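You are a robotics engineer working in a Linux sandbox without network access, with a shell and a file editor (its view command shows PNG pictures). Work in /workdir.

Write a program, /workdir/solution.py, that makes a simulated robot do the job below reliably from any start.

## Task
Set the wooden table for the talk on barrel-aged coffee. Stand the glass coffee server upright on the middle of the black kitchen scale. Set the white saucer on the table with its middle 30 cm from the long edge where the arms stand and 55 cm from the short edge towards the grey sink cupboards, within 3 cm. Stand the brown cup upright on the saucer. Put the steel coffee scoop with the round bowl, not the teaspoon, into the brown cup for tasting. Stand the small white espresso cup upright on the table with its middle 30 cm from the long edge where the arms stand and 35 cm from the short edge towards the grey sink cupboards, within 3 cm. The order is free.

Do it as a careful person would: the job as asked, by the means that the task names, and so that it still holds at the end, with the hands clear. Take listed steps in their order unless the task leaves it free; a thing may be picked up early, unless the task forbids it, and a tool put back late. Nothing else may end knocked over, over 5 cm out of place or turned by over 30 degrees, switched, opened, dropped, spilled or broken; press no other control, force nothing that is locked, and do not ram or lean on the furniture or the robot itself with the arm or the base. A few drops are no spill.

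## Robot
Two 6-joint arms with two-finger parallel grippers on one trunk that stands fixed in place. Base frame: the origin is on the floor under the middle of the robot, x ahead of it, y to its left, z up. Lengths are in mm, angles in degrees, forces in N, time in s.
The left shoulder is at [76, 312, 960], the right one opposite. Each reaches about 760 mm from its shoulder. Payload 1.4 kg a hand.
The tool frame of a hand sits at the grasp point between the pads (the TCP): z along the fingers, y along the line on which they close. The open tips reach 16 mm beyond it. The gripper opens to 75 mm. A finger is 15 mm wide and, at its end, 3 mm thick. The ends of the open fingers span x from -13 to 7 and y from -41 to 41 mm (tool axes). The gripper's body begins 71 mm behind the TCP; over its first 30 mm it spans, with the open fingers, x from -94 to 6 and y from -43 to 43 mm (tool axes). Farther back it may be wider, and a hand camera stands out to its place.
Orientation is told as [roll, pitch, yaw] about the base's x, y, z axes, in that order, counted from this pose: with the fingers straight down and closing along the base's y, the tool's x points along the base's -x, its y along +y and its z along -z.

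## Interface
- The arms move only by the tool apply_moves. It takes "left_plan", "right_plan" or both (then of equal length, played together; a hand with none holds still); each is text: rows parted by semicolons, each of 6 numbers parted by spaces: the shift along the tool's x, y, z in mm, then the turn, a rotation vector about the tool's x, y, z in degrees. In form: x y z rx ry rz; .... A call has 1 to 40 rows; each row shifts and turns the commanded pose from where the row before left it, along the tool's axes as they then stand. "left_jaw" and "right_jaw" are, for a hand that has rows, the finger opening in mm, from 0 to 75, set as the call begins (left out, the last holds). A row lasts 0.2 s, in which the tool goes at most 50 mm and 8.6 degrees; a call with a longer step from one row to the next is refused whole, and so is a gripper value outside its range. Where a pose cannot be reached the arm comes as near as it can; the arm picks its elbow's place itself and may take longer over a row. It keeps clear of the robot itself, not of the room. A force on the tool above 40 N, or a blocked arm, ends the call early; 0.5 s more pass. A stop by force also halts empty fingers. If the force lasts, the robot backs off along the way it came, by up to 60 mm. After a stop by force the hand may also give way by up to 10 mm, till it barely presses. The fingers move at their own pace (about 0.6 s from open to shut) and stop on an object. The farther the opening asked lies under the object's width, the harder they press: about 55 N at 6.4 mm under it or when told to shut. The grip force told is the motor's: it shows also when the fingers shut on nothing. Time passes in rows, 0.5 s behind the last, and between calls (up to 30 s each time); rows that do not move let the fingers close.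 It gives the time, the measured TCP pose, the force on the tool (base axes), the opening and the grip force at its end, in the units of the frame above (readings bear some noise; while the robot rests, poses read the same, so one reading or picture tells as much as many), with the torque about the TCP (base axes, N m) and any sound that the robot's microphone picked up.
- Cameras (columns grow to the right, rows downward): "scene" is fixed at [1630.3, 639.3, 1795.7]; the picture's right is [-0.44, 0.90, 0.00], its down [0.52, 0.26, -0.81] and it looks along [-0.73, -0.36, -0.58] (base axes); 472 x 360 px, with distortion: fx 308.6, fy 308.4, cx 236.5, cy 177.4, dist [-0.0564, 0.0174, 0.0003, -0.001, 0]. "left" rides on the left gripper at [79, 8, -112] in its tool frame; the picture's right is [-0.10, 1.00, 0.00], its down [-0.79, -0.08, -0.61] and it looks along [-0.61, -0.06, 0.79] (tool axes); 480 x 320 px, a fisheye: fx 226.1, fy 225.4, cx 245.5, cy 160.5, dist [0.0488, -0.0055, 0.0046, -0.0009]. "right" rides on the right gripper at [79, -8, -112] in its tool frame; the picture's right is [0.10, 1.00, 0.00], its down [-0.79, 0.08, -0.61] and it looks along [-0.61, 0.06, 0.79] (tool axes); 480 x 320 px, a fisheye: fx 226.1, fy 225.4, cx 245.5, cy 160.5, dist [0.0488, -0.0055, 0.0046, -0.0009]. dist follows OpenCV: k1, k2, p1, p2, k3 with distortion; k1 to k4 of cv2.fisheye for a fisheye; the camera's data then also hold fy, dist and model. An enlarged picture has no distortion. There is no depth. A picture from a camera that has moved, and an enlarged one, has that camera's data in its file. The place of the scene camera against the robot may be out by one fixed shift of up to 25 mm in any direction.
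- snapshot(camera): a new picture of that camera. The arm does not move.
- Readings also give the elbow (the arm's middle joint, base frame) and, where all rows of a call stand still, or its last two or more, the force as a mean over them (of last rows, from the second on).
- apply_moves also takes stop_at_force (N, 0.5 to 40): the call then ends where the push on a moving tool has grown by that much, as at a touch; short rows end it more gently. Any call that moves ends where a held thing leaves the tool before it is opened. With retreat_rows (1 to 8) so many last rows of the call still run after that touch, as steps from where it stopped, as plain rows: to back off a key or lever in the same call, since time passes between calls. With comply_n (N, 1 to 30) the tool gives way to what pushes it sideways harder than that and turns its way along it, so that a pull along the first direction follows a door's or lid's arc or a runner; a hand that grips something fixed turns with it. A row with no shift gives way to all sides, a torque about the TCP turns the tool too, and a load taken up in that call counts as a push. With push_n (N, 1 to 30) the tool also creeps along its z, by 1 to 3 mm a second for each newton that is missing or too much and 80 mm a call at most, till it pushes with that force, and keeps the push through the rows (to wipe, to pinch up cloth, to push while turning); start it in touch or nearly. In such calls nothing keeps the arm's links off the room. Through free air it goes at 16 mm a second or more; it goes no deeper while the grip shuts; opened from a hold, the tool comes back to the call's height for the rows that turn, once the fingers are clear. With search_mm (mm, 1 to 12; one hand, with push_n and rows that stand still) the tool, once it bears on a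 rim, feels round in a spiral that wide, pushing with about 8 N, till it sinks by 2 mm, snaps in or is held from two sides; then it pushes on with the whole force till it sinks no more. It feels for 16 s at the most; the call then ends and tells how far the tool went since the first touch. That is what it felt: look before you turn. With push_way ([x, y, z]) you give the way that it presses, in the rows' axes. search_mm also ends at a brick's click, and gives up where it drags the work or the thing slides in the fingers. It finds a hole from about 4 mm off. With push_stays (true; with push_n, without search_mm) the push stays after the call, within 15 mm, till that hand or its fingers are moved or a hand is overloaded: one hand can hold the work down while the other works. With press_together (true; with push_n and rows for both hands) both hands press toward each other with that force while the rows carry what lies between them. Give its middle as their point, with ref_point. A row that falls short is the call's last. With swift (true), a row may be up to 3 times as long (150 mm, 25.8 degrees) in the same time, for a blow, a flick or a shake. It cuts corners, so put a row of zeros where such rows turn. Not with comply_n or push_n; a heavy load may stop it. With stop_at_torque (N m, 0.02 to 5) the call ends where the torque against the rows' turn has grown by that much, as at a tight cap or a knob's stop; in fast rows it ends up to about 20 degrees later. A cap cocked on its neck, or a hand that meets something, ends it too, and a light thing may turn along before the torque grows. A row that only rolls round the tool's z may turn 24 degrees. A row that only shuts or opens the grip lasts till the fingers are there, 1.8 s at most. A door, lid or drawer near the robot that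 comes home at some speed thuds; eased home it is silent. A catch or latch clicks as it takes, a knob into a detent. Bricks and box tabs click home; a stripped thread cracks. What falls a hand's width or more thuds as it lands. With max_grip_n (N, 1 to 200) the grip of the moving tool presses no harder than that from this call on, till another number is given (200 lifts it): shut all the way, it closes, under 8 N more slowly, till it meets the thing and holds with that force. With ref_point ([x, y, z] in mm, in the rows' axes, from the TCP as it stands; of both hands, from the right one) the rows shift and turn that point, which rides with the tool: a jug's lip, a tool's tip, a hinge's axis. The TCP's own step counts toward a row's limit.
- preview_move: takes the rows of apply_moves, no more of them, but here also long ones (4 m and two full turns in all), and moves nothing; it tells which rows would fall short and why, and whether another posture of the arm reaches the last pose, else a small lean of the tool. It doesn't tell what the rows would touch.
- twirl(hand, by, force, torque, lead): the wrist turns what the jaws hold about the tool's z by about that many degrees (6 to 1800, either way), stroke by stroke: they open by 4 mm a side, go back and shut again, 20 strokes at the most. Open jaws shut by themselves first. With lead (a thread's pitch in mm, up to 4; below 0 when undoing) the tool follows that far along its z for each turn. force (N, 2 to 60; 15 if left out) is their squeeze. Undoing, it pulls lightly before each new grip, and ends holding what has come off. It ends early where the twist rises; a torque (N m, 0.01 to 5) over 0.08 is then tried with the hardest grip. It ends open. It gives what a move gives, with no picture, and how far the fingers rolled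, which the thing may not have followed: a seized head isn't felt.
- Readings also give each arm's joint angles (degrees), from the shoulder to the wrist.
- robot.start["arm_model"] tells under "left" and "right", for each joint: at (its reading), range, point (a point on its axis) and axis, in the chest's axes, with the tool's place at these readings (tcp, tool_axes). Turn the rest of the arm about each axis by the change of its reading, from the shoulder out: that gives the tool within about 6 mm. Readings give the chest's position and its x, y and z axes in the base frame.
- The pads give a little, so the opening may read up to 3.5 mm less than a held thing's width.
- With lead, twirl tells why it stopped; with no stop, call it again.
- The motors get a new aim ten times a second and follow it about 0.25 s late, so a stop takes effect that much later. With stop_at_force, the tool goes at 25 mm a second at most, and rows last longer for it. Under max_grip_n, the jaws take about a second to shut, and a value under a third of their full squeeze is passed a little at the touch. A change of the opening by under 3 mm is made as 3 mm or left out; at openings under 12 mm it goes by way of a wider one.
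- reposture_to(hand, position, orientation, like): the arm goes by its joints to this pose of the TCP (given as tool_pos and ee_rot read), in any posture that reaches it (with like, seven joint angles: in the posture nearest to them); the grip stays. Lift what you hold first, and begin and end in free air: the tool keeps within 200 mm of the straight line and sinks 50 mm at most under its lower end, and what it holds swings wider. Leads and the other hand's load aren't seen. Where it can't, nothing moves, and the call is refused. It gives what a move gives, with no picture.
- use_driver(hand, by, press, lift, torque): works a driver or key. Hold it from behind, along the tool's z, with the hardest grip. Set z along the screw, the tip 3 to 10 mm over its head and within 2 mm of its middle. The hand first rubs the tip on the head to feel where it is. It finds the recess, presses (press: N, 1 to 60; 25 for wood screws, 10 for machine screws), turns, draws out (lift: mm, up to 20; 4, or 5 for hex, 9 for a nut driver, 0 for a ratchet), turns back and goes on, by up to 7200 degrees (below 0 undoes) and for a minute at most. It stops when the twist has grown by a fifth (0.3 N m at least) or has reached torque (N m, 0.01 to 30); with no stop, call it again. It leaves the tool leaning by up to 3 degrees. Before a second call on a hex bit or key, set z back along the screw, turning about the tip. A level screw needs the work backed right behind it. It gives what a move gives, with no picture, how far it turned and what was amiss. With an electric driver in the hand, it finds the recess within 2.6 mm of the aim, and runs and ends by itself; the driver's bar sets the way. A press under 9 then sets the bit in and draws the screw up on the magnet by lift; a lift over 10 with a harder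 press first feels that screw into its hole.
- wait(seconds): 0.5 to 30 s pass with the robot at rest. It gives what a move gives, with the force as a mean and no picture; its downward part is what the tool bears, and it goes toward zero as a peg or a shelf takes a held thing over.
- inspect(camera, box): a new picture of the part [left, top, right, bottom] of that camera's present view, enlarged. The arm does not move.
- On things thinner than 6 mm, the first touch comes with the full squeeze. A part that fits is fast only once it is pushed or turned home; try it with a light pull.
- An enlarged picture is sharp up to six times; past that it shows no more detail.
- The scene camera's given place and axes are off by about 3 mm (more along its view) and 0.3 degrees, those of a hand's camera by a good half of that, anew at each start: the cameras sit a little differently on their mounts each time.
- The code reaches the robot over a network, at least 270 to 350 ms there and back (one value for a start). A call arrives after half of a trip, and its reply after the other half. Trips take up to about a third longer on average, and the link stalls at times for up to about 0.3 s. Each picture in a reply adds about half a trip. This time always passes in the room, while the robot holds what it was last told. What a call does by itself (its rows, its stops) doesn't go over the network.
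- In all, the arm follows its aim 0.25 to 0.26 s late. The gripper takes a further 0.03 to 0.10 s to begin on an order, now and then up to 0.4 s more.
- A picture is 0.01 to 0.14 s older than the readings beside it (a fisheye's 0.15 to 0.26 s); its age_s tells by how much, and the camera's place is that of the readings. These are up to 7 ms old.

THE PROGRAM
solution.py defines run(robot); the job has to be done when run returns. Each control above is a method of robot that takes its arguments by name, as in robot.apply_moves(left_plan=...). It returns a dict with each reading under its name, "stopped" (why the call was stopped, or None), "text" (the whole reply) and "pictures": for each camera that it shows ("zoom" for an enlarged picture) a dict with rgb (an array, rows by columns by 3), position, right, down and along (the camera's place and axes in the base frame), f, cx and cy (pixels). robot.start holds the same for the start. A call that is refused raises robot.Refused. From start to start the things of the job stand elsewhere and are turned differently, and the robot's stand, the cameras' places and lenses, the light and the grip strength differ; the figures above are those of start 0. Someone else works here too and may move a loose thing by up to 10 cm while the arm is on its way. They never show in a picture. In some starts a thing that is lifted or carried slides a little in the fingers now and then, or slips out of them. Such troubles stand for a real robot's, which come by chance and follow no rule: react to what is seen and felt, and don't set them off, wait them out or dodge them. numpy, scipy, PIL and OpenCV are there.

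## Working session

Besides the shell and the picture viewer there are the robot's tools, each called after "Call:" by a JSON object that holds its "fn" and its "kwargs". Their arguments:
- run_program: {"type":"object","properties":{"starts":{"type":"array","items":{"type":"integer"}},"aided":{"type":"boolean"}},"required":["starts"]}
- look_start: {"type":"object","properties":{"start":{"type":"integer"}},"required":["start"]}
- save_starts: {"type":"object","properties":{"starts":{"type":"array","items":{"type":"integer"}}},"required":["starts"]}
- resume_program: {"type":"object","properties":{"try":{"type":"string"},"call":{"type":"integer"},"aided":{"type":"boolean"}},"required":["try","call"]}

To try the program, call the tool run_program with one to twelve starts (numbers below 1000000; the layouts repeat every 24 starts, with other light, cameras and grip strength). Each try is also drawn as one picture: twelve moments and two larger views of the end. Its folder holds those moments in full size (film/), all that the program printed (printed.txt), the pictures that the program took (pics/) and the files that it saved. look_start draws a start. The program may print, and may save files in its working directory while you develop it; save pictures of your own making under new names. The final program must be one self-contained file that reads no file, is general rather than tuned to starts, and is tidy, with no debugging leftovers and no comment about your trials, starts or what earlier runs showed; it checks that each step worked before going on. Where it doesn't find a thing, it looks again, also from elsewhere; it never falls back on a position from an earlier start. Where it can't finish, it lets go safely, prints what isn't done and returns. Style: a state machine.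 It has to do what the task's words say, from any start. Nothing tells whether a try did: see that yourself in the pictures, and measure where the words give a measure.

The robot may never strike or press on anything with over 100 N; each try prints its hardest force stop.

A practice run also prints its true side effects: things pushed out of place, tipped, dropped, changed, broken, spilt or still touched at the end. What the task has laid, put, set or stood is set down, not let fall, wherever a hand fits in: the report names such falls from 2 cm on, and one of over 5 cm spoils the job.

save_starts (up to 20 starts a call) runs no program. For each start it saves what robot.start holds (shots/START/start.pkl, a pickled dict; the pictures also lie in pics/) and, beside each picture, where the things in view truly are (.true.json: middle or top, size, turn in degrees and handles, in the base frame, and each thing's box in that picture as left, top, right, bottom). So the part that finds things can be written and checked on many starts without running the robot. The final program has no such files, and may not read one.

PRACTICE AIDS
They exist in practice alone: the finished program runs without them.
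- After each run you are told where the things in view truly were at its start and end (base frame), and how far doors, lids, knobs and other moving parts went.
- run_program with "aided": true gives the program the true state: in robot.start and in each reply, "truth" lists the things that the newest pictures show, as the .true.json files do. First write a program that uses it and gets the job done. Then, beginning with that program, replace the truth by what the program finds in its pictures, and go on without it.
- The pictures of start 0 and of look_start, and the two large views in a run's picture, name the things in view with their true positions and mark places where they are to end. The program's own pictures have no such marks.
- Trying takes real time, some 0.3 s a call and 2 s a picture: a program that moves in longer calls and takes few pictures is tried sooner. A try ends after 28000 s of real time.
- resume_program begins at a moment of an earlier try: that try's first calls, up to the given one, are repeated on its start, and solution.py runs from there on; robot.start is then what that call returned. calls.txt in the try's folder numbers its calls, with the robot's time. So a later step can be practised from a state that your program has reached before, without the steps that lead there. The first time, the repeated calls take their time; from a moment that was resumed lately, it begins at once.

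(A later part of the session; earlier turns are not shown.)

```bash
cd /workdir; cat src/25_grips.py src/30_things.py src/55_scene.py
```

```text
# ---------------------------------------------------------------- ways to hold the things

@dataclass
class Grips:
    """Ways to hold a thing: tool poses in its frame, at the hold and just before it, and their costs.

    The first `sliding` of them are too weak to lift it, and only slide it over the table.
    """
    holds: np.ndarray
    entries: np.ndarray
    costs: np.ndarray
    opening: float
    sliding: int = 0


def leaning(tilt, lowest=None):
    """Tool pose with the fingers tilted from the vertical towards +x, their lowest corner at a height."""
    angle = np.radians(tilt)
    height = 0.0 if lowest is None else lowest + 16.0 * np.cos(angle) + 7.0 * abs(np.sin(angle))
    return shift(z=height) @ turn("y", -np.asarray(tilt)) @ DOWN


def wall_grips(radius, height, flare, depth):
    """A cup is pinched by its wall, away from the handle, with the fingers tilted along the wall."""
    around, way, tilt = grid(np.arange(60.0, 301.0, 15.0), [-90.0, 90.0], [0.0, 15.0, 30.0, 40.0, 48.0, 56.0])
    wall = turn("z", around) @ shift(radius, 0.0, height) @ turn("y", flare) @ turn("z", way)
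    holds = wall @ shift(-9.0 * (1.0 - tilt / 50.0)) @ leaning(tilt, -depth)
    return Grips(holds, shift(z=depth + 18.0) @ holds, 0.2 * ((tilt - 30.0) / 26.0) ** 2, 34.0)


def rim_grips():
    """The saucer is pinched by its rim, one finger under it, with the fingers along its slope."""
    around, roll = grid(np.arange(0.0, 360.0, 7.5), [-90.0, 90.0])
    hold = leaning(62.0) @ turn("z", roll)
    return Grips(turn("z", around) @ shift(-62.0, 0.0, 23.0) @ hold,
                 turn("z", around) @ shift(-102.0, 0.0, 31.0) @ hold, 0.0 * roll, 27.0)


def handle_grips():
    """The server is lifted with one finger through its handle; a pinch across the handle can turn it."""
    tilt, roll, x, z = np.array([(55, 0, 62, 64), (40, 0, 68, 62), (0, 180, 76, 75), (-15, 180, 79, 78),
                                 (-26, 180, 81, 82), (-34, 180, 82, 90), (-41, 180, 79, 96)]).T
    across = shift(x, 0.0, z) @ turn("z", 180.0) @ leaning(tilt) @ turn("z", roll) @ shift(z=-16.0)
    way, skew, slope = grid([-1.0, 1.0], [30.0, 22.0, 14.0, 5.0], [70.0, 67.0])
    tip = shift(np.minimum(14.0, 10.0 + 0.3 * skew), 0.0, -17.0) @ leaning(slope) @ shift(-7.0, 0.0, -16.0)
    through = shift(79.0, 0.0, 72.0) @ turn("y", -8.0) @ turn("z", way * (90.0 + skew)) @ tip
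    holds = np.concatenate([across, through])
    costs = np.r_[1.0 + 0.0 * tilt, ((skew - 20.0) / 18.0) ** 2 + (70.0 - slope) / 6.0]
    return Grips(holds, holds @ shift(z=-48.0), costs, 26.0, sliding=len(across))


def stem_grips():
    """The scoop is held across its handle, near the end."""
    way, tilt = grid([0.0, 180.0], [-30.0, -15.0, 0.0, 15.0, 30.0, 45.0])
    holds = shift(100.0) @ turn("z", way) @ shift(-10.0 * np.sin(np.radians(tilt))) @ leaning(tilt, 1.5)
    return Grips(holds, holds @ shift(z=-40.0), 0.1 * (tilt / 45.0) ** 2, 36.0)


# ---------------------------------------------------------------- the things and how they look

AROUND = np.arange(0.0, 360.0, 15.0)
NEAR_SIDE = np.arange(-90.0, 91.0, 15.0)
FAR_SIDE = NEAR_SIDE + 180.0


@dataclass
class Contrast:
    """Pairs of points; at the first of a pair the channel is higher, by about the given size."""
    channel: str
    size: float
    high: np.ndarray
    low: np.ndarray
    weight: float = 1.0


def rim(channel, size, radius, height, angles=AROUND, gaps=(1.3, 3.5), weight=1.0):
    """A round edge, seen from +x and above, with the higher values inside it (outside, for negative gaps)."""
    facing = np.cos(np.radians(angles))[:, None]
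    inward = ring(-1.0, 0.0, angles) * (1.0 - 0.3 * abs(facing)) + [0.0, 0.0, 0.7] * facing
    high, low = (np.vstack([ring(radius, height, angles) + sign * gap * inward for gap in gaps]) for sign in (1, -1))
    return Contrast(channel, size, high, low, weight)


def flank(channel, size, corners, weight=1.0):
    """The side of a round body, through (radius, height) corners, with the higher values inside."""
    high, low = (np.vstack([curve(corners, 5) + [sign * gap, 0.0, 0.0] for gap in (1.5, 3.5)]) for sign in (-1, 1))
    return Contrast(channel, size, high, low, weight)


def curve(corners, count):
    """Evenly spread points on a line through (x, z) corners in a thing's plane of symmetry."""
    corners = np.array(corners, float)
    length = np.r_[0.0, np.cumsum(norm(np.diff(corners, axis=0)))]
    x, z = (np.interp(np.linspace(0, length[-1], count), length, values) for values in corners.T)
    return np.stack([x, 0 * x, z], -1)


def oblong(half_x, half_y, height, gap):
    """Points along the straight sides of a rectangle that is grown by gap."""
    t = np.linspace(-0.8, 0.8, 7)
    sides = [np.stack([x + 0 * t, y + 0 * t, height + 0 * t], -1) for sign in (-1, 1)
             for x, y in ((sign * (half_x + gap), t * half_y), (t * half_x, sign * (half_y + gap)))]
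    return np.vstack(sides)


@dataclass(eq=False)
class Thing:
    """A thing's shape in its own frame (origin under its axis, handle along x) and where it is.

    body: contrasts that look alike from all sides, given with x towards the camera.
    flanks: contrasts at its outline on either side.
    faces: contrasts that turn with the thing.
    handle: middle line of the handle, with its channel, its contrast and how far beside it to compare.
    discs: (radius, height) of slices through the body.
    blocks: upright boxes (x, half length, half width, corner radius, top) that enclose it.
    seat: (x, radius, height) of the round patch on which another thing can stand.
    seated: the body and flanks that it shows on the thing it belongs on, if they differ.
    """
    name: str
    body: list
    discs: list
    blocks: list
    flanks: list = field(default_factory=list)
    faces: list = field(default_factory=list)
    handle: tuple = None
    seat: tuple = None
    seated: dict = field(default_factory=dict)
    grips: Grips = None
    weight: float = 0.0
    lift: float = 25.0
    upright: bool = True
    pose: np.ndarray = None
    rests_on: "Thing" = None
    belongs_on: "Thing" = None
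    tries: int = 0

    @property
    def place(self):
        return self.pose[:2, 3]

    @property
    def seat_point(self):
        return (self.pose @ [self.seat[0], 0.0, self.seat[2], 1.0])[:3]


def make_things():
    saucer = Thing(
        "saucer",
        body=[rim("white", 0.6, 74.5, 18.5, weight=3.0),
              Contrast("white", 0.6, ring(58.0, 14.0, AROUND), ring(100.0, 0.0, AROUND))],
        discs=[(32.0, 1.0), (54.0, 10.0), (75.0, 19.0)],
        blocks=[(0.0, 0.0, 0.0, 75.0, 20.0)],
        seat=(0.0, 45.0, 6.0), grips=rim_grips(), weight=2.0)
    cup = Thing(
        "brown cup",
        body=[rim("white", 0.6, 49.5, 58.0, weight=3.0),
              rim("light", 0.15, 45.0, 58.5, gaps=(-2.2,)),
              Contrast("dark", 0.6, ring(46.5, 42.0, NEAR_SIDE / 2), ring(44.0, 50.0, 180.0 + NEAR_SIDE / 2))],
        flanks=[flank("dark", 0.5, [(38.0, 15.0), (45.5, 32.0)], weight=0.5)],
        discs=[(24.0, 1.0), (36.0, 14.0), (45.0, 32.0), (48.0, 45.0), (49.5, 59.0)],
        blocks=[(0.0, 0.0, 0.0, 50.0, 59.0), (58.0, 12.0, 0.0, 6.0, 52.0)],
        handle=(curve([(53, 48), (63, 48), (71, 40), (71, 30), (64, 21), (50, 18)], 12), "dark", 0.4, 7.5),
        grips=wall_grips(47.5, 59.0, 8.0, 22.0), weight=2.5, lift=28.0)
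    espresso = Thing(
        "espresso cup",
        body=[rim("white", 0.5, 36.5, 43.0, weight=3.0),
              rim("light", 0.15, 32.2, 43.5, gaps=(-2.2,)),
              Contrast("plain", 0.4, ring(24.0, 43.5, AROUND), ring(70.0, 10.0, AROUND))],
        flanks=[flank("white", 0.4, [(29.5, 12.0), (34.0, 24.0)], weight=0.5)],
        discs=[(20.0, 1.0), (28.0, 10.0), (34.0, 24.0), (36.5, 44.0)],
        blocks=[(0.0, 0.0, 0.0, 37.0, 44.0), (44.0, 8.0, 0.0, 5.0, 39.0)],
        handle=(curve([(40, 36), (48, 35), (53, 29), (53, 21), (48, 14), (38, 11)], 12), "white", 0.25, 6.0),
        grips=wall_grips(34.7, 44.0, 12.0, 19.0), weight=1.2)
    server = Thing(
        "server",
        body=[rim("dark", 0.6, 56.0, 6.0, NEAR_SIDE * 0.6),
              rim("dark", 0.6, 43.0, 110.0, FAR_SIDE, weight=0.7),
              rim("dark", 0.5, 42.5, 110.5, NEAR_SIDE * 0.8, gaps=(-1.3, -3.0)),
              rim("dark", 0.5, 22.0, 124.5),
              Contrast("dark", 1.0, ring(43.0, 98.0, NEAR_SIDE), ring(90.0, 0.0, NEAR_SIDE))],
        flanks=[flank("dark", 0.6, [(44.8, 89.0), (43.8, 107.0)], weight=0.6),
                flank("dark", 0.6, [(58.0, 15.0), (56.5, 24.0), (54.0, 33.0)], weight=0.6)],
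        discs=[(52.0, 2.0), (62.0, 15.0), (54.0, 42.0), (47.0, 65.0), (43.0, 88.0), (44.0, 117.0)],
        blocks=[(0.0, 0.0, 0.0, 62.0, 45.0), (0.0, 0.0, 0.0, 54.0, 85.0), (-4.0, 3.0, 0.0, 44.0, 120.0),
                (0.0, 0.0, 0.0, 22.0, 129.0), (64.0, 15.0, 0.0, 6.0, 114.0)],
        handle=(curve([(52, 112), (58, 110), (67, 102), (75, 89), (80, 74), (80, 60), (76.5, 48), (69, 40), (63, 41),
                       (48, 82)], 26), "dark", 0.5, 7.5),
        seated=dict(body=[rim("warm", 0.4, 59.5, 10.0, NEAR_SIDE * 0.9, gaps=(2.0, 4.0), weight=2.0),
                          rim("dark", 0.4, 22.0, 124.5, weight=0.7)],
                    flanks=[flank("warm", 0.4, [(60.5, 16.0), (57.0, 32.0), (52.0, 48.0)], weight=0.5)]),
        grips=handle_grips(), weight=6.3)
    scoop = Thing(
        "scoop",
        body=[rim("plain", 0.4, 19.7, 24.0, weight=2.0),
              Contrast("plain", 0.4, ring(10.0, 24.0, AROUND), ring(42.0, 8.0, AROUND))],
        discs=[(18.0, 1.0), (20.0, 12.0), (20.0, 24.0)],
        blocks=[(0.0, 0.0, 0.0, 21.0, 25.0), (48.0, 26.0, 0.0, 5.0, 25.0), (98.0, 24.0, 0.0, 6.0, 19.0)],
        handle=(curve([(26, 23), (124, 8)], 16), "plain", 0.3, 6.5),
        grips=stem_grips(), weight=0.4, lift=72.0, upright=False)
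    display = np.array([[-88.0, y, 18.0] for y in (-26.0, -22.0, 22.0, 26.0)])
    scale = Thing(
        "scale",
        body=[Contrast("plain", 0.5, ring(78.0, 18.0, AROUND), ring(150.0, 0.0, AROUND))],
        faces=[Contrast("plain", 0.5, *[np.vstack([oblong(110.0, 85.0, 14.0, sign * gap) for gap in (3.0, 8.0)])
                                        for sign in (-1, 1)], weight=3.0),
               Contrast("light", 0.6, display, display + [26.0, 0.0, 0.0], weight=0.5)],
        discs=[(85.0, 18.0)],
        blocks=[(0.0, 95.0, 70.0, 15.0, 19.0), (-86.0, 0.0, 55.0, 10.0, 23.0)],
        seat=(18.0, 90.0, 18.0))
    server.belongs_on, cup.belongs_on, scoop.belongs_on = scale, saucer, cup
    return scale, saucer, cup, server, espresso, scoop


def channel_at(picture, channel, points):
    """Values of a channel at (n, m, 3) points, and whether the picture shows them."""
    pixels = picture.project(points)
    return picture.sample(picture.channels[channel], pixels), picture.sample(picture.visible, pixels) > 0.99


def contrast_votes(marks, picture):
    """For (contrast, poses) pairs, the weighted agreement at each pose and the share that is in view."""
    agreement = seen = 0.0
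    total = sum(contrast.weight for contrast, _ in marks)
    for contrast, poses in marks:
        high, high_seen = channel_at(picture, contrast.channel, apply(poses, contrast.high))
        low, low_seen = channel_at(picture, contrast.channel, apply(poses, contrast.low))
        both = high_seen & low_seen
        agreement = agreement + (np.tanh((high - low) / contrast.size) * both).mean(1) * contrast.weight / total
        seen = seen + both.mean(1) * contrast.weight / total
    return agreement, seen


def camera_from(poses, picture):
    """Where the picture's camera lies in the frame of each pose."""
    return np.einsum("nij,ni->nj", poses[:, :3, :3], picture.pose[:3, 3] - poses[:, :3, 3])


def body_votes(thing, poses, picture):
    if poses[0, 2, 3] > 3.0:
        thing = replace(thing, **thing.seated)
    eye = camera_from(poses, picture)
    facing = poses @ turn("z", heading(eye))
    marks = [(contrast, facing) for contrast in thing.body]
    for contrast in thing.flanks:
        grazing = np.degrees(np.arccos(np.minimum(contrast.high[:, 0].mean() / norm(eye[:, :2]), 0.9)))
        marks += [(contrast, facing @ turn("z", sign * grazing)) for sign in (-1, 1)]
    return contrast_votes(marks, picture)


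def turn_votes(thing, poses, picture):
    """Like body_votes, for the parts that tell how the thing is turned."""
    if thing.handle is None:
        return contrast_votes([(contrast, poses) for contrast in thing.faces], picture)
    line, channel, size, beside = thing.handle
    eye = camera_from(poses, picture)[:, None]
    ray = line - eye
    across = np.cross(np.gradient(line, axis=0), ray)
    across *= beside / (norm(across)[..., None] + 1e-6)
    middle, seen = channel_at(picture, channel, apply(poses, line))
    for radius, height in thing.discs:
        seen &= norm(eye[..., :2] + ray[..., :2] * (height - eye[..., 2:]) / ray[..., 2:]) > radius + 2.0
    sides = [channel_at(picture, channel, apply(poses, line + sign * across))[0] for sign in (-1, 1)]
    step = (middle - np.maximum(*sides) + middle - np.mean(sides, 0)) / 2
    return (np.tanh(step / size) * seen).mean(1), seen.mean(1)


def tally(votes, thing, poses, pictures):
    """Agreement and share in view, summed over pictures; sharper pictures count for more."""
    agreement = seen = 0.0
    for picture in pictures:
        sharpness = np.minimum(1.0, 1.3 * picture.shot["f"] / picture.range_of(poses[:, :3, 3])) ** 2
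        more_agreement, more_seen = votes(thing, poses, picture)
        agreement, seen = agreement + sharpness * more_agreement, seen + sharpness * more_seen
    return agreement, seen


def likeness(thing, poses, pictures, turned=True):
    """How well the pictures show the thing at each pose: about 0 for not at all, up to 1."""
    agreement, seen = tally(body_votes, thing, poses, pictures)
    score = agreement / np.maximum(seen, 0.5)
    if turned and (thing.handle or thing.faces):
        agreement, seen = tally(turn_votes, thing, poses, pictures)
        score = score + 0.5 * (agreement - 0.3 * seen) / max(np.max(seen), 0.5)
    return score


def polish(thing, pose, pictures, reach=5.0, rise=0.0):
    """The likeliest pose within about this reach of the given one, by ever narrower sampling; its likeness."""
    pictures = [picture for picture in pictures if picture.shows(pose[:3, 3], 150.0)] or pictures[:1]
    spread = np.array([reach, reach, rise, 0.0, 0.0, 5.0 * bool(thing.handle or thing.faces)]) + 1e-3
    draws = np.random.default_rng(1).standard_normal((160, 6))
    middle, shape = np.zeros(6), np.diag(spread)
    for _ in range(7):
        changes = middle + np.vstack([draws, -draws]) @ shape.T
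        scores = likeness(thing, nudge(pose, changes), pictures)
        order = np.argsort(0.01 * ((changes / spread) ** 2).sum(1) - scores)[:20]
        steps = changes[order] - middle
        middle, shape = changes[order].mean(0), np.linalg.cholesky(steps.T @ steps / 20 + np.diag((spread / 100) ** 2))
    return nudge(pose, middle), scores[order].mean()


def search(thing, pictures, places):
    """The best upright pose of the thing near one of the places (x, y, z), and its likeness."""
    poses = shift(*places.T)
    scores = likeness(thing, poses, pictures, turned=False)
    poses = poses[np.argsort(-scores)[:150 if thing.faces else 40]]
    if thing.handle or thing.faces:
        poses = (poses[:, None] @ turn("z", np.arange(0.0, 360.0, 4.0))).reshape(-1, 4, 4)
        poses = poses[np.argsort(-likeness(thing, poses, pictures))]
    return polish(thing, poses[0], pictures)


# ---------------------------------------------------------------- what stands where

REACH_DEPTH = 640.0
PLAINLY_SEEN, CLEARLY_SEEN, BARELY_SEEN, FAINTLY_SEEN = 0.7, 0.55, 0.38, 0.25
STAYED = 14.0


def outline(thing, margin):
    return apply(thing.pose, thing_balls(thing)[:, :3]), margin


def stack_under(thing):
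    """What the thing rests on, what that rests on, and so on."""
    return [] if thing.rests_on is None else [thing.rests_on] + stack_under(thing.rests_on)


def clutter_in(cup, picture):
    """How much fine detail shows in the cup's mouth; little while it is empty."""
    mouth = np.vstack([ring(radius, 58.0, np.arange(0.0, 360.0, 4.0)) for radius in np.arange(4.0, 39.0, 2.0)])
    millimetre = picture.shot["f"] / picture.range_of(cup.pose[:3, 3])
    light = picture.channels["light"]
    detail = abs(blur(light, 0.8 * millimetre) - blur(light, 2.5 * millimetre))
    return np.quantile(picture.sample(detail, picture.project(apply(cup.pose, mouth)[None])), 0.85)


class Scene:
    """The things on the table, and the search for them in pictures."""

    def __init__(self, rig):
        self.rig = rig
        self.things = make_things()

    def known(self, *without):
        return [thing for thing in self.things if thing.pose is not None and thing not in without]

    def put(self, thing, pose):
        """Note a thing's new pose, or None if it is lost; what rests on it has gone along."""
        if thing.pose is not None and pose is not None:
            for other in self.known():
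                if thing in stack_under(other):
                    other.pose = shift(*(pose - thing.pose)[:3, 3]) @ other.pose
        thing.pose = pose
        thing.rests_on = thing.belongs_on if pose is not None and pose[2, 3] > 3.0 else None

    def views_of(self, thing, pictures):
        """The pictures without what stands on the thing or in front of it."""
        others = self.known(thing, *stack_under(thing))
        return [picture.without([outline(other, 2.0) for other in others if thing in stack_under(other)
                                 or picture.range_of(other.pose[:3, 3]) < picture.range_of(thing.pose[:3, 3])])
                for picture in pictures if picture.shows(thing.pose[:3, 3], 250.0)] or pictures[:1]

    def search(self, thing, pictures, reach=None):
        """The thing's best pose and likeness, on the bare table or where it belongs, within reach of its last place."""
        x, y = grid(np.arange(15.0, REACH_DEPTH, 6.0), np.arange(15.0, TABLE_SIZE[1] - 10.0, 6.0))
        places = np.stack([x, y, 0 * x], -1) + [*self.rig.table.corner, 0.0]
        if reach:
            places = places[norm(places[:, :2] - thing.place) < reach]
        beside = [other for other in self.known(thing) if thing not in (other.belongs_on, *stack_under(other))]
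        levels = [places[clearance(np.pad(places, ((0, 0), (0, 1)))[:, None], beside) > 10.0]]
        support = thing.belongs_on
        if support in self.known() and support.seat:
            seat = support.seat_point
            levels.append(places[norm(places[:, :2] - seat[:2]) < support.seat[1]] + [0.0, 0.0, seat[2]])
        return max([search(thing, pictures, level) for level in levels if len(level)],
                   key=lambda found: found[1], default=(None, 0.0))

    def sight(self, thing, pictures):
        """The thing's pose, at its last place or within a push of it; None if it is seen to be gone."""
        views = self.views_of(thing, pictures)
        here, score = polish(thing, thing.pose, views)
        if score < PLAINLY_SEEN:
            elsewhere, better = self.search(thing, views, reach=130.0)
            if better > max(score + 0.15, CLEARLY_SEEN):
                return elsewhere
        if score > BARELY_SEEN:
            return here
        return thing.pose if tally(body_votes, thing, thing.pose[None], views)[1] < 0.5 else None

    def survey(self, hand_views):
        """Find every thing; tell whether each one was seen, and near its last place."""
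        pictures = self.rig.scan(REACH_DEPTH) + hand_views
        as_expected = True
        for thing in self.things:
            if not thing.upright and thing.rests_on:
                cup = thing.rests_on
                if cup.pose is not None and clutter_in(cup, self.rig.close_up(cup.place)) > 0.035:
                    continue
                self.put(thing, None)
            pose = None if thing.pose is None else self.sight(thing, pictures)
            as_expected &= pose is not None and pose is not thing.pose and norm(pose[:2, 3] - thing.place) < 25.0
            if pose is None:
                pose, score = self.search(thing, pictures)
                pose = pose if score > BARELY_SEEN else None
            self.put(thing, pose)
        return as_expected

    def notice_moves(self, held=None):
        """The things that no longer stand where they stood, each with its new pose or None."""
        pictures = [picture.without([outline(held, 12.0)] if held else []) for picture in self.rig.scan(REACH_DEPTH)]
        moved = {}
        for thing in self.known(held):
            if thing.upright or not thing.rests_on:
                pose = self.sight(thing, pictures)
                if pose is None or norm(pose[:2, 3] - thing.place) > STAYED:
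                    print(f"the {thing.name} has been moved")
                    self.put(thing, thing.pose if pose is None else pose)
                    moved[thing] = pose
        return moved
```

```bash
cd /workdir; cat src/20_pics.py; cat dev/x7.py; cat dev/tl.py dev/mv.py dev/nl.py dev/build.sh; ls runs | tail -30
```

```text
# ---------------------------------------------------------------- pictures and the table

def camera_pose(shot):
    pose = shift(*(np.array(shot["position"]) - [0.0, 0.0, TABLE_HEIGHT]))
    pose[:3, :3] = Rotation.from_matrix(np.array([shot["right"], shot["down"], shot["along"]]).T).as_matrix()
    return pose


def blur(image, width):
    return cv2.GaussianBlur(image, (0, 0), width)


def band_pass(image, mask, fine, coarse):
    """Detail between two blur widths, from the masked pixels alone."""
    weight = mask.astype(np.float32)
    low = [blur(image * weight, width) / (blur(weight, width) + 1e-4) for width in (fine, coarse)]
    return (low[0] - low[1]) * weight


def shrink(mask, pixels):
    return cv2.erode(mask.astype(np.uint8), np.ones((2 * pixels + 1,) * 2), borderValue=0) > 0


class Picture:
    """A picture with its camera's pose, split into the channels that the searches use."""

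    def __init__(self, shot, pose):
        self.shot, self.pose = shot, pose
        red, green, blue = np.moveaxis(blur(shot["rgb"].astype(np.float32), 0.7), -1, 0)
        warmth = (red - blue) / (red + blue + 20.0)
        warm = (warmth > 0.18) & (green > 0.55 * red) & (green < 0.97 * red) & (red > 50.0)
        usual = np.median(warmth[warm]) if warm.sum() > 500 else 0.45
        self.wood = shrink(warm & (warmth > 0.55 * usual), 2)
        self.channels = {
            "plain": 1.0 - warmth / usual,
            "light": np.log(0.3 * red + 0.7 * green + 8.0),
            "white": np.log(blue + 15.0),
        }
        self.channels["dark"] = -self.channels["light"]
        self.channels["warm"] = -self.channels["plain"]
        self.channels["cool"] = blue - red
        self.visible = np.ones(red.shape, np.float32)

    def project(self, points, pose=None):
        pose = self.pose if pose is None else pose
        x, y, z = np.moveaxis(((points - pose[:3, 3]) @ pose[:3, :3]).astype(np.float32), -1, 0)
        shot, radius = self.shot, np.hypot(x, y) + 1e-6
        if shot.get("model") == "fisheye":
            angle = np.minimum(np.arctan2(radius, z), 1.5)
            scale = angle * np.polyval(np.r_[shot["dist"][::-1], 1.0], angle ** 2) / radius
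        else:
            scale = 1.0 / np.maximum(z, 1.0)
            if "dist" in shot:
                scale = scale * np.polyval(np.r_[shot["dist"][1::-1], 1.0], np.minimum(radius * scale, 1.5) ** 2)
        return np.stack([shot["cx"] + shot["f"] * x * scale,
                         shot["cy"] + shot.get("fy", shot["f"]) * y * scale], -1).astype(np.float32)

    @staticmethod
    def sample(image, pixels):
        """Values of the image at an (n, m, 2) array of pixels, zero outside it."""
        return cv2.remap(image.astype(np.float32, copy=False), pixels, None, cv2.INTER_LINEAR)

    def range_of(self, points):
        return norm(points - self.pose[:3, 3])

    def shows(self, point, radius):
        """Whether some of a ball may lie within the picture."""
        pixel, margin = self.project(point), radius * self.shot["f"] / self.range_of(point)
        return bool((pixel > -margin).all() and (pixel < margin + np.array(self.visible.shape[::-1])).all())

    def without(self, bodies):
        """This picture with the outlines of convex bodies, given as (points, margin), left out of all searches."""
        picture = copy.copy(self)
        picture.visible = self.visible.copy()
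        for points, margin in bodies:
            points = points[(points - self.pose[:3, 3]) @ self.pose[:3, 2] > 0.0]
            if len(points):
                hull = cv2.convexHull(np.clip(self.project(points), -4000, 4000).astype(np.int32))
                width = 5.0 + 2.0 * margin * self.shot["f"] / self.range_of(points.mean(0))
                cv2.fillConvexPoly(picture.visible, hull, 0.0)
                cv2.polylines(picture.visible, [hull], True, 0.0, int(min(width, 1000.0)))
        return picture


class Table:
    """The table top: where its edges are, and a map of its grain as the scene camera sees it."""

    CELL = 2.0

    def __init__(self, overview):
        self.camera = overview.pose
        self.corner = self.rough_corner(overview)
        self.fit_edges([overview])

    @staticmethod
    def rough_corner(picture):
        """The corner with the least x and y, as the best fit of the top's outline to the wood."""
        cell, origin, border = 10.0, np.array([0.0, -1400.0]), 5
        x, y = np.meshgrid(np.arange(0.0, 1800.0, cell), np.arange(0.0, 2800.0, cell), indexing="ij")
        pixels = picture.project(np.stack([x + origin[0], y + origin[1], 0 * x], -1))
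        votes = picture.sample(2.0 * picture.wood - 1.0, pixels)
        outline = np.pad(np.ones((TABLE_SIZE / cell).astype(int), np.float32), border, constant_values=-1.0)
        fit = cv2.matchTemplate(votes, outline, cv2.TM_CCORR)
        return origin + (np.array(np.unravel_index(fit.argmax(), fit.shape)) + border) * cell

    def outline(self):
        """Points of the table's outline as the scene camera sees it, and their outward directions."""
        points, normals = [], []
        for axis, far in itertools.product((0, 1), (0, 1)):
            normal = np.eye(3)[axis] * (2 * far - 1)
            edge = np.zeros((60, 3))
            edge[:, axis] = self.corner[axis] + far * TABLE_SIZE[axis]
            edge[:, 1 - axis] = self.corner[1 - axis] + np.linspace(0.06, 0.94, 60) * TABLE_SIZE[1 - axis]
            edge[:, 2] = -TABLE_THICKNESS if (self.camera[:3, 3] - edge[0]) @ normal > 0 else 0.0
            points.append(edge)
            normals.append(np.tile(normal, (60, 1)))
        return np.concatenate(points), np.concatenate(normals)

    def edge_misses(self, picture, points, normals, reach):
        """How far outside the points the wood ends in this picture, and where that is plain to see."""
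        offsets = np.arange(-reach - 8.0, reach + 8.1, 0.5)
        pixels = picture.project(points[:, None] + offsets[:, None] * normals[:, None], self.camera)
        plain, cool = (picture.sample(picture.channels[name], pixels) for name in ("plain", "cool"))
        rough = cv2.blur(np.gradient(plain, axis=1), (9, 1))[:, 16:-16].argmax(1) + 16
        window = np.arange(len(points))[:, None], rough[:, None] + np.arange(-16, 17)
        plain, rise = plain[window], np.gradient(cool, axis=1)[window].clip(0.0) ** 2 + 1e-9
        good = (picture.sample(picture.visible, pixels).min(1) > 0.99) & (plain[:, 0] < 0.45)
        return (rise * offsets[window[1]]).sum(1) / rise.sum(1), good & (plain[:, -1] - plain[:, 0] > 0.3)

    def fit_edges(self, pictures):
        """Correct the scene camera's height and axes, and the table's place, by the table's outline."""
        given = camera_pose(pictures[0].shot)
        sureness = np.diag(1.0 / np.array([200.0, 200.0, 5.0, 0.07, 0.07, 0.2]) ** 2)
        for reach in (40.0, 25.0, 12.0, 8.0):
            points, normals = self.outline()
            ray = points - self.camera[:3, 3]
            slope = normals - np.outer((normals * ray).sum(1) / ray[:, 2], [0.0, 0.0, 1.0])
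            slope = np.tile(np.hstack([slope, np.radians(np.cross(ray, slope))]), (len(pictures), 1))
            miss, good = np.hstack([self.edge_misses(picture, points, normals, reach) for picture in pictures])
            weight = good * np.repeat([min(1.0, picture.shot["f"] / 1000.0) for picture in pictures], len(points))
            change = np.zeros(6)
            for width in (20.0, 10.0, 5.0, 3.0, 2.0, 2.0):
                trusted = slope.T * weight / (1.0 + ((miss + slope @ change) / width) ** 2) ** 2
                change = -np.linalg.solve(trusted @ slope + sureness,
                                          trusted @ miss + sureness @ difference(given, self.camera))
            self.corner = self.corner - change[:2]
            self.camera = nudge(self.camera, np.r_[0.0, 0.0, change[2:]])
        for picture in pictures:
            picture.pose = self.camera

    def point(self, from_long_edge, from_short_edge):
        """Measured from the edge where the arms stand and the edge at their right, by the sink."""
        return self.corner + [from_long_edge, from_short_edge]

    def margin(self, points):
        """How far points lie inside the table's edges."""
        inside = points[..., :2] - self.corner
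        return np.minimum(inside, TABLE_SIZE - inside).min(-1)

    def start_map(self):
        x, y = np.meshgrid(*[np.arange(6.0, size - 5.0, self.CELL) for size in TABLE_SIZE], indexing="ij")
        self.cells = np.stack([x + self.corner[0], y + self.corner[1], 0 * x], -1)
        self.grain = np.zeros(x.shape, np.float32)
        self.mapped = np.zeros(x.shape, np.float32)

    @staticmethod
    def from_above(picture, cells, pose=None):
        """Brightness of the table at these cells, and where the picture shows bare wood."""
        pixels = picture.project(cells, pose)
        return picture.sample(picture.channels["light"], pixels), picture.sample(picture.wood, pixels) > 0.99

    def add_to_map(self, picture):
        light, bare = self.from_above(picture, self.cells)
        self.mapped += bare
        self.grain += (band_pass(light, bare, 0.3, 12.0) - self.grain) * bare / np.maximum(self.mapped, 1.0)

    def locate(self, picture):
        """True pose of a hand camera and its covariance, by the grain; None if unsure."""
        eye = picture.pose[:3, 3]
        near = norm(self.cells[..., :2] - eye[:2]) < np.clip(2.3 * eye[2], 240.0, 450.0)
        if near.sum() < 2000:
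            return None
        window = np.ix_(near.any(1), near.any(0))
        cells, grain, near = self.cells[window], self.grain[window], near[window]
        usable = near & (self.mapped[window] > 0)
        fits = [self.align(picture, pose, cells, grain, usable)
                for pose in self.guesses(picture, cells, grain, usable)]
        match, pose, information = max(fits, key=lambda fit: fit[0])
        if match < 0.6:
            return None
        spread = np.linalg.inv(information + 1e-6 * np.eye(6))
        return (pose, spread) if np.diag(spread)[:3].max() < 2.0 ** 2 else None

    def guesses(self, picture, cells, grain, usable):
        """The camera poses near the expected one whose view correlates best with the map."""
        turns, pad = (-6.0, -3.0, 0.0, 3.0, 6.0), 12
        known = np.pad(np.clip(band_pass(grain, usable, 2.0, 10.0)[::2, ::2], -0.06, 0.06), pad)
        found = []
        for spin in itertools.product(turns, repeat=3):
            light, bare = self.from_above(picture, cells[::2, ::2], nudge(picture.pose, (0.0, 0.0, 0.0) + spin))
            seen = np.clip(band_pass(light, bare, 1.0, 5.0), -0.06, 0.06)
            energy = cv2.matchTemplate(known ** 2, bare.astype(np.float32), cv2.TM_CCORR).clip(0.0) + 0.01
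            match = cv2.matchTemplate(known, seen, cv2.TM_CCORR) / np.sqrt(energy * ((seen ** 2).sum() + 0.01))
            offset = (np.array(np.unravel_index(match.argmax(), match.shape)) - pad) * 2 * self.CELL
            found.append((match.max(), np.r_[offset, 0.0, spin]))
        found.sort(key=lambda guess: -guess[0])
        return [nudge(picture.pose, change) for _, change in found[:3]]

    def align(self, picture, pose, cells, grain, usable):
        """Gauss-Newton fit of the camera pose to the map: correlation, pose, information matrix."""
        sureness = np.diag(1.0 / np.array([15.0, 15.0, 10.0, 4.0, 4.0, 4.0]) ** 2)
        for fine, coarse in [(3.0, 12.0)] * 4 + [(1.2, 8.0)] * 8:
            light, bare = self.from_above(picture, cells, pose)
            inner = shrink(bare & usable, 2)
            if inner.sum() < 1000:
                return 0.0, pose, None
            seen, known = (band_pass(image, bare & usable, fine, coarse) for image in (light, grain))
            seen *= np.median(abs(known[inner])) / (np.median(abs(seen[inner])) + 1e-6)
            along_x, along_y = (slope[inner] for slope in np.gradient((seen + known) / 2, self.CELL))
            seen, known, ray = seen[inner], known[inner], cells[inner] - pose[:3, 3]
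            slope = np.stack([along_x, along_y, -(along_x * ray[:, 0] + along_y * ray[:, 1]) / ray[:, 2]], -1)
            slope = np.hstack([slope, np.radians(np.cross(ray, slope))])
            noise = 1.5 * np.median(abs(seen - known)) + 1e-4
            weight = 1.0 / (1.0 + ((seen - known) / (2 * noise)) ** 2) / (25.0 * (noise * fine) ** 2)
            information = (slope.T * weight) @ slope
            pull = (slope.T * weight) @ (seen - known) + sureness @ difference(pose, picture.pose)
            pose = nudge(pose, 1.3 * np.linalg.solve(information + sureness, pull))
        match = (weight * seen) @ known / np.sqrt((weight * seen) @ seen * ((weight * known) @ known) + 1e-9)
        return match, pose, information




import pickle, time
LOG=[]
from builtins import print
class Spy:
    def __init__(s,r): s.r=r;s.start=r.start;s.Refused=r.Refused;s.n=0;s.truth={};s.note(r.start);s.state=''
    def note(s,rep):
        for t in rep.get('truth') or []: s.truth[t['name']]=t
    def __getattr__(s,name):
        def call(**k):
            rep=getattr(s.r,name)(**k);s.n+=1;s.note(rep);j=s.job;T=j.transfer
            e=dict(kind='pic' if name in('snapshot','inspect') else 'move',call=name,n=s.n,state=s.state,thing=T and T.thing.name,truth=dict(s.truth),clock=rep.get('clock'),
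                arms={a.hand:dict(joints=a.joints,aim=a.aim,bias=a.bias,error=a.error,gap=a.gap,mount=a.mount,tool=a.pose()) for a in j.rig.arms},hand=T and T.arm.hand,holding=T and T.holding,plan=T and dict(hold=T.hold,goal=T.goal,grip=T.grip),
                poses={t.name:t.pose for t in j.scene.things},rests={t.name:t.rests_on and t.rests_on.name for t in j.scene.things},table=j.rig.table and (j.rig.table.corner,j.rig.table.camera),cpu=time.process_time())
            if e['kind']=='pic':
                cam=list(rep['pictures'])[0];e['cam']=cam;e['shot']={k:v for k,v in rep['pictures'][cam].items() if k!='rgb'};e['tag']=s.state+' '+(e['thing'] or '')
            else: e['text']=rep['text'];e['stopped']=rep['stopped']
            LOG.append(e);return rep
        return call
def run(robot):
    global print
    spy=Spy(robot);job=spy.job=Job(spy);out=[];say=print
    def print(x): out.append('<%d %s>'%(spy.n,str(x).replace('the ','')[:60]))
    def wrapped(name):
        f=getattr(job,name)
        def g():
            spy.state=name;r=f();T=job.transfer
            if name=='choose' and T: out.append('%s%s/%s%d'%(T.thing.name[:3],'' if (T.goal[2,3]>3 if T.thing.belongs_on else norm(T.goal[:3,3]-job.goal_point(T.thing))<1) else '*',T.arm.hand[0],T.grip))
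            if name=='look_around': out.append('LOOK%s'%[len(a.sightings) for a in job.rig.arms])
            return r
        return g
    for st in State:
        if st is not State.DONE: setattr(job,st.value,wrapped(st.value))
    t0=time.process_time()
    try: job.run()
    finally:
        LOG.append(dict(LOG[-1],kind='end',state='end',poses={t.name:t.pose for t in job.scene.things}))
        pickle.dump(LOG,open('log.pkl','wb'));say(' '.join(out),'cpu %.0f'%(time.process_time()-t0));print=say
from show import *
KEY={'saucer':('saucer',0,0),'brown cup':('coffee cup',-13,180),'espresso cup':('espresso cup',-10,180),'server':('coffee server',-11.2,180),'scoop':('coffee scoop',-53.5,0),'scale':('kitchen scale pan',-18,90)}
def tp(e,name):
    n,off,dy=KEY[name];t=e['truth'].get(n)
    if t is None or e['table'] is None: return None
    c=t.get('centre',t.get('top'));tc=np.array(e['truth']['tasting table']['top'][:2])-[500,600]
    return shift(*(np.array(c[:2])-tc+e['table'][0]),c[2]-900)@turn('z',t['yaw']+dy)@shift(off)
if __name__=='__main__':
    L=pickle.load(open(f'/workdir/runs/{sys.argv[1]}/log.pkl','rb'));last=None;prev={}
    for k,e in enumerate(L):
        key=(e['state'],e['thing']);s=''
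        for name in KEY:
            T=tp(e,name);P=e['poses'][name]
            if T is None: continue
            d=None if P is None else np.r_[T[:2,3]-P[:2,3],wrap(heading(T[:2,0])-heading(P[:2,0])) if name!='saucer' else 0]
            txt=f"{name[:3]}({T[0,3]:.0f},{T[1,3]:.0f},{T[2,3]:.0f}|{heading(T[:2,0]):.0f})"+('None' if d is None else 'e[%.0f %.0f %.0f z%.0f]'%(*d,P[2,3]))
            sig=np.r_[T[:3,3],(999,999,999) if P is None else P[:3,3]]
            if name not in prev or abs(sig-prev[name]).max()>2.5: s+=' '+txt;prev[name]=sig
        if s or (key!=last and e['state'] in('approach','look_around','recover')) or e.get('stopped'): print(e['n'],'%.0f'%(e['clock'] or 0),*key,e['hand'] or '',s,(e.get('stopped') or '')[:40])
        last=key
from nl import *
import re
L=pickle.load(open(f'/workdir/runs/{sys.argv[1]}/log.pkl','rb'));a,b=int(sys.argv[2]),int(sys.argv[3])
for e,f in zip(L,L[1:]):
    if e['kind']=='move' and a<=e['n']<=b:
        h=e['hand'] or 'left';d=e['arms'][h];F=re.search(h+r'_wrist_force: (.*)',e['text']).group(1);T=tp(e,e['thing']) if e['thing'] else None
        print(e['n'],e['state'][:5],e['call'][:3],'q',f['arms'][h]['joints'],'dq',f['arms'][h]['joints']-d['aim'],'b',d['bias'],'g',f['arms'][h]['gap'],F,'' if T is None else T[:3,3].round(),[l[-150:] for l in e['text'].split('\n') if 'stopped' in l or 'reach' in l])
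from tl import *
from t9 import TB
def NL(run): return load(run)
def fake_arm(e,hand):
    a=Arm.__new__(Arm);d=e['arms'][hand];a.hand=hand;a.side=1. if hand=='left' else -1.
    for k in('joints','aim','bias','error','gap','mount'): setattr(a,k,d[k])
    return a
def picture(e):
    shot=dict(e['shot'],rgb=rgb(e))
    if e['cam'] in('zoom','scene'): return Picture(shot,e['table'][1] if e['table'] else camera_pose(shot)).without([b for h in HANDS for b in arm_outlines(fake_arm(e,h))])
    return Rig.hand_picture(fake_arm(e,e['cam']),shot)
def crop(p,pt,half=110,out=300,gamma=.6,im=None):
    u,v=p.project(np.array([pt]))[0];s=p.shot['f']/norm(pt-p.pose[:3,3]);r=half*s
    im=(255*(p.shot['rgb']/255.)**gamma).astype(np.uint8) if im is None else im
    if not(0<u<im.shape[1] and 0<v<im.shape[0]): return None
    k=out/(2*r);M=np.array([[k,0,out/2-k*u],[0,k,out/2-k*v]])
    return cv2.warpAffine(im,M,(out,out),flags=cv2.INTER_CUBIC)
def groups(L):
    """runs of consecutive pictures"""
    out=[];cur=[]
    for e in L:
        if e['kind']=='pic' and (not cur or cur[-1]['state']==e['state']): cur.append(e)
        else:
            if cur: out.append(cur)
            cur=[e] if e['kind']=='pic' else []
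    return [g for g in out+[cur] if g and g[0]['state'] not in('unfold','look_around')]
def true_scene(e):
    r=type('R',(),{})();r.table=TB(e['table'][0]);sc=Scene(r)
    for t in sc.things:
        T=tp(e,t.name)
        if T is None: continue
        T[2,3]-=dict(saucer=10,server=60,scoop=12,scale=18).get(t.name,29 if t.name=='brown cup' else 22)
        if abs(T[2,3])<2.5:T[2,3]=0
        t.pose=T;t.rests_on=t.belongs_on if T[2,3]>3 else None
    return sc
cd /workdir; cat src/*.py > ${1:-dev/sol.py}
007_start13
007_start15
007_start17
007_start2
007_start7
008_start12
008_start15
009_start15
009_start18
009_start20
009_start22
010_start19
010_start20
010_start22
010_start6
011_start24
011_start25
012_start24
013_start26
013_start27
013_start28
013_start29
013_start30
013_start31
013_start32
013_start33
013_start34
013_start35
013_start36
013_start37
```

```bash
cd /workdir/dev; for s in 26 27 28 29 30 31 32 33 34 35 36 37; do echo "== $s"; cat ../runs/013_start$s/printed.txt | cut -c1-900; done; ls ../runs/013_start28 ../runs/013_start28/film
```

```text
== 26
LOOK[4, 4] esp/r15 ser/l7 LOOK[8, 7] sau/l90 bro/l135 ser/l17 <373 lift: left arm fell short> ser/l19 <430 lift: left arm fell short> ser/l15 <491 lift: left arm fell short> ser/l18 <545 lift: left arm fell short> <548 carry: left arm fell short> <550 carry: left arm fell short> <552 carry: left arm fell short> <554 carry: left arm fell short> ser/l17 <603 lift: left arm fell short> ser/l20 sco*/l6 <728 grasp: scoop is not in fingers> sco*/l6 <762 grasp: scoop is not in fingers> sco*/l6 <798 grasp: scoop is not in fingers> LOOK[12, 11] LOOK[16, 15] sco*/l6 <888 grasp: scoop is not in fingers> <902 not done: scoop is not in its place> cpu 163
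== 27
LOOK[4, 4] esp/r21 ser*/l6 ser/l17 <207 carry: left arm fell short> <209 carry: left arm fell short> <211 carry: stopped in row 6 (left hand): arm was blocked; comman> <213 carry: stopped in row 8 (left hand): arm was blocked; comman> <215 carry: stopped in row 9 (left hand): arm was blocked; comman> sau/l87 bro/l143 ser/l19 <390 lift: left arm fell short> <392 carry: left arm fell short> <394 carry: left arm fell short> <396 carry: left arm fell short> <398 carry: left arm fell short> ser/l15 <442 lift: stopped in row 4 (left hand): arm was blocked; command> <444 carry: stopped in row 8 (left hand): arm was blocked; comman> <446 carry: stopped in row 8 (left hand): arm was blocked; comman> <448 carry: stopped in row 8 (left hand): arm was blocked; comman> <450 carry: stopped in row 8 (left hand): arm was blocked; comman> ser/l18 <478 scoop has been moved> LOOK[8, 8] ser/l18 <525 scoop h
== 28
LOOK[4, 4] esp/r195 ser/l17 <116 carry: stopped in row 7 (left hand): held thing left tool; c> LOOK[8, 8] sau/l89 <160 approach: left arm fell short> LOOK[11, 10] sau/l93 <204 approach: left arm fell short> LOOK[14, 14] sau/l91 <250 approach: left arm fell short> LOOK[18, 18] sau/l95 <295 approach: left arm fell short> LOOK[22, 21] sau/l89 LOOK[25, 24] bro/r178 LOOK[28, 28] sco/l1 LOOK[31, 32] LOOK[33, 34] LOOK[37, 38] <620 not done: server was not found> <620 not done: scoop was not found> cpu 261
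== 29
LOOK[4, 4] esp/r135 ser/l7 <94 carry: left arm fell short> <96 carry: left arm fell short> <98 carry: left arm fell short> <100 carry: left arm fell short> <102 carry: left arm fell short> ser/l9 <139 lift: left arm fell short> <141 carry: left arm fell short> <143 carry: left arm fell short> <145 carry: left arm fell short> <147 carry: left arm fell short> ser/l11 <178 lift: left arm fell short> <182 carry: left arm fell short> <184 carry: left arm fell short> <186 carry: left arm fell short> <188 carry: left arm fell short> ser/l10 <226 lift: left arm fell short> <228 carry: left arm fell short> <230 carry: left arm fell short> <232 carry: left arm fell short> <234 carry: left arm fell short> ser/l12 <273 lift: left arm fell short> <276 carry: left arm fell short> <278 carry: left arm fell short> <280 carry: left arm fell short> <282 carry: left arm fell short> <301 not done: saucer is
== 30
LOOK[4, 4] esp/r171 ser/l9 <123 lift: left arm fell short> <125 carry: left arm fell short> <127 carry: left arm fell short> <129 carry: left arm fell short> <131 carry: left arm fell short> ser/l11 <172 lift: left arm fell short> <174 carry: left arm fell short> <176 carry: left arm fell short> <178 carry: left arm fell short> <180 carry: left arm fell short> ser/l17 <217 grasp: server is not in fingers> ser/l19 <250 grasp: server is not in fingers> ser/l15 <285 grasp: server is not in fingers> ser/l18 <319 grasp: server is not in fingers> ser/l17 <352 grasp: server is not in fingers> ser/l20 <388 grasp: server is not in fingers> ser/l19 <421 grasp: server is not in fingers> LOOK[8, 8] LOOK[10, 12] <486 not done: saucer is not in its place> <486 not done: brown cup is not in its place> <486 not done: server is not in its place> <486 not done: scoop is not in its place> cpu 114
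== 31
LOOK[3, 4] esp/r107 ser/l15 <141 lift: left arm fell short> <143 carry: left arm fell short> <145 carry: left arm fell short> <147 carry: left arm fell short> <149 carry: left arm fell short> LOOK[7, 8] ser/l16 <222 lift: left arm fell short> <224 carry: left arm fell short> <226 carry: left arm fell short> <228 carry: left arm fell short> <230 carry: left arm fell short> ser/l17 <276 lift: left arm fell short> <278 carry: left arm fell short> <280 carry: stopped in row 6 (left hand): arm was blocked; comman> <282 carry: left arm fell short> <284 carry: left arm fell short> ser/l19 <331 lift: left arm fell short> <333 carry: stopped in row 7 (left hand): arm was blocked; comman> <335 carry: stopped in row 7 (left hand): arm was blocked; comman> <337 carry: stopped in row 7 (left hand): arm was blocked; comman> <339 carry: stopped in row 7 (left hand): arm was blocked; comman> ser/l18 <38
== 32
LOOK[3, 4] esp/r45 ser/l15 <140 lift: left arm fell short> <142 carry: left arm fell short> <144 carry: left arm fell short> <146 carry: left arm fell short> <148 carry: left arm fell short> ser/l17 <192 lift: left arm fell short> <194 carry: left arm fell short> <196 carry: left arm fell short> <198 carry: left arm fell short> <200 carry: left arm fell short> <206 set_down: left arm fell short> ser/l19 <245 lift: left arm fell short> <247 carry: left arm fell short> <249 carry: left arm fell short> <251 carry: left arm fell short> <253 carry: left arm fell short> ser/l18 <296 lift: left arm fell short> <298 carry: left arm fell short> <300 carry: left arm fell short> <302 carry: left arm fell short> <304 carry: left arm fell short> <311 set_down: left arm fell short> ser/l20 <350 lift: left arm fell short> <352 carry: left arm fell short> <354 carry: left arm fell short> <356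 carry: lef
== 33
LOOK[4, 4] esp/r69 ser*/l6 <138 scoop has been moved> LOOK[8, 8] ser/l17 <220 carry: stopped in row 19 (left hand): arm was blocked; comma> <222 carry: left arm fell short> ser/l19 <280 lift: left arm fell short> <283 carry: stopped in row 1 (left hand): arm was blocked; comman> <285 carry: left arm fell short> <287 carry: left arm fell short> <289 carry: stopped in row 6 (left hand): arm was blocked; comman> <302 let_go: left arm fell short> ser/l15 <338 lift: left arm fell short> ser/l18 <387 lift: left arm fell short> <390 carry: left arm fell short> <392 carry: stopped in row 5 (left hand): arm was blocked; comman> <396 carry: left arm fell short> <399 carry: left arm fell short> <405 let_go: left arm fell short> ser/l20 <439 lift: left arm fell short> <441 carry: stopped in row 8 (left hand): arm was blocked; comman> <443 carry: stopped in row 7 (left hand): arm was blocked; comman>
== 34
LOOK[4, 4] esp/r81 ser/l9 <142 lift: left arm fell short> <144 carry: left arm fell short> <146 carry: left arm fell short> <148 carry: left arm fell short> <150 carry: left arm fell short> ser/l11 <196 lift: left arm fell short> <198 carry: left arm fell short> <200 carry: left arm fell short> <202 carry: left arm fell short> <204 carry: left arm fell short> ser/l7 <252 lift: left arm fell short> <254 carry: left arm fell short> <256 carry: left arm fell short> <258 carry: left arm fell short> <260 carry: left arm fell short> ser/l10 <307 lift: left arm fell short> <309 carry: left arm fell short> <311 carry: left arm fell short> <313 carry: left arm fell short> <315 carry: left arm fell short> ser/l12 <368 lift: left arm fell short> <370 carry: left arm fell short> <372 carry: left arm fell short> <374 carry: left arm fell short> <376 carry: left arm fell short>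 <403 not done: saucer i
== 35
LOOK[4, 4] esp/r111 sau/l9 ser/l9 <227 lift: left arm fell short> bro/l93 ser/l11 <359 lift: left arm fell short> ser/l7 sco*/l5 sco/l3 cpu 89
== 36
LOOK[4, 4] esp/r28 ser*/l5 ser/l19 <199 carry: left arm fell short> ser/l17 <261 carry: left arm fell short> ser/l15 <323 carry: left arm fell short> ser/l18 <388 carry: left arm fell short> ser/l17 <453 carry: left arm fell short> ser/l20 <517 carry: left arm fell short> ser/l19 <569 lift: left arm fell short> ser/l21 <632 carry: left arm fell short> bro*/r8 sau/r16 bro/l149 sco/l9 LOOK[7, 8] LOOK[10, 11] <961 not done: server is not in its place> cpu 124
== 37
LOOK[4, 4] esp/r28 ser/l17 sau/l4 bro/l112 sco/l2 LOOK[7, 8] LOOK[11, 12] LOOK[15, 16] <347 not done: scoop was not found> cpu 86
../runs/013_start28:
calls.txt
film
film.png
log.pkl
pics
printed.txt
solution.py

../runs/013_start28/film:
00_0s.png
01_35s.png
02_68s.png
03_139s.png
04_181s.png
05_262s.png
06_336s.png
07_477s.png
08_613s.png
09_861s.png
10_1005s.png
11_1192s.png
```

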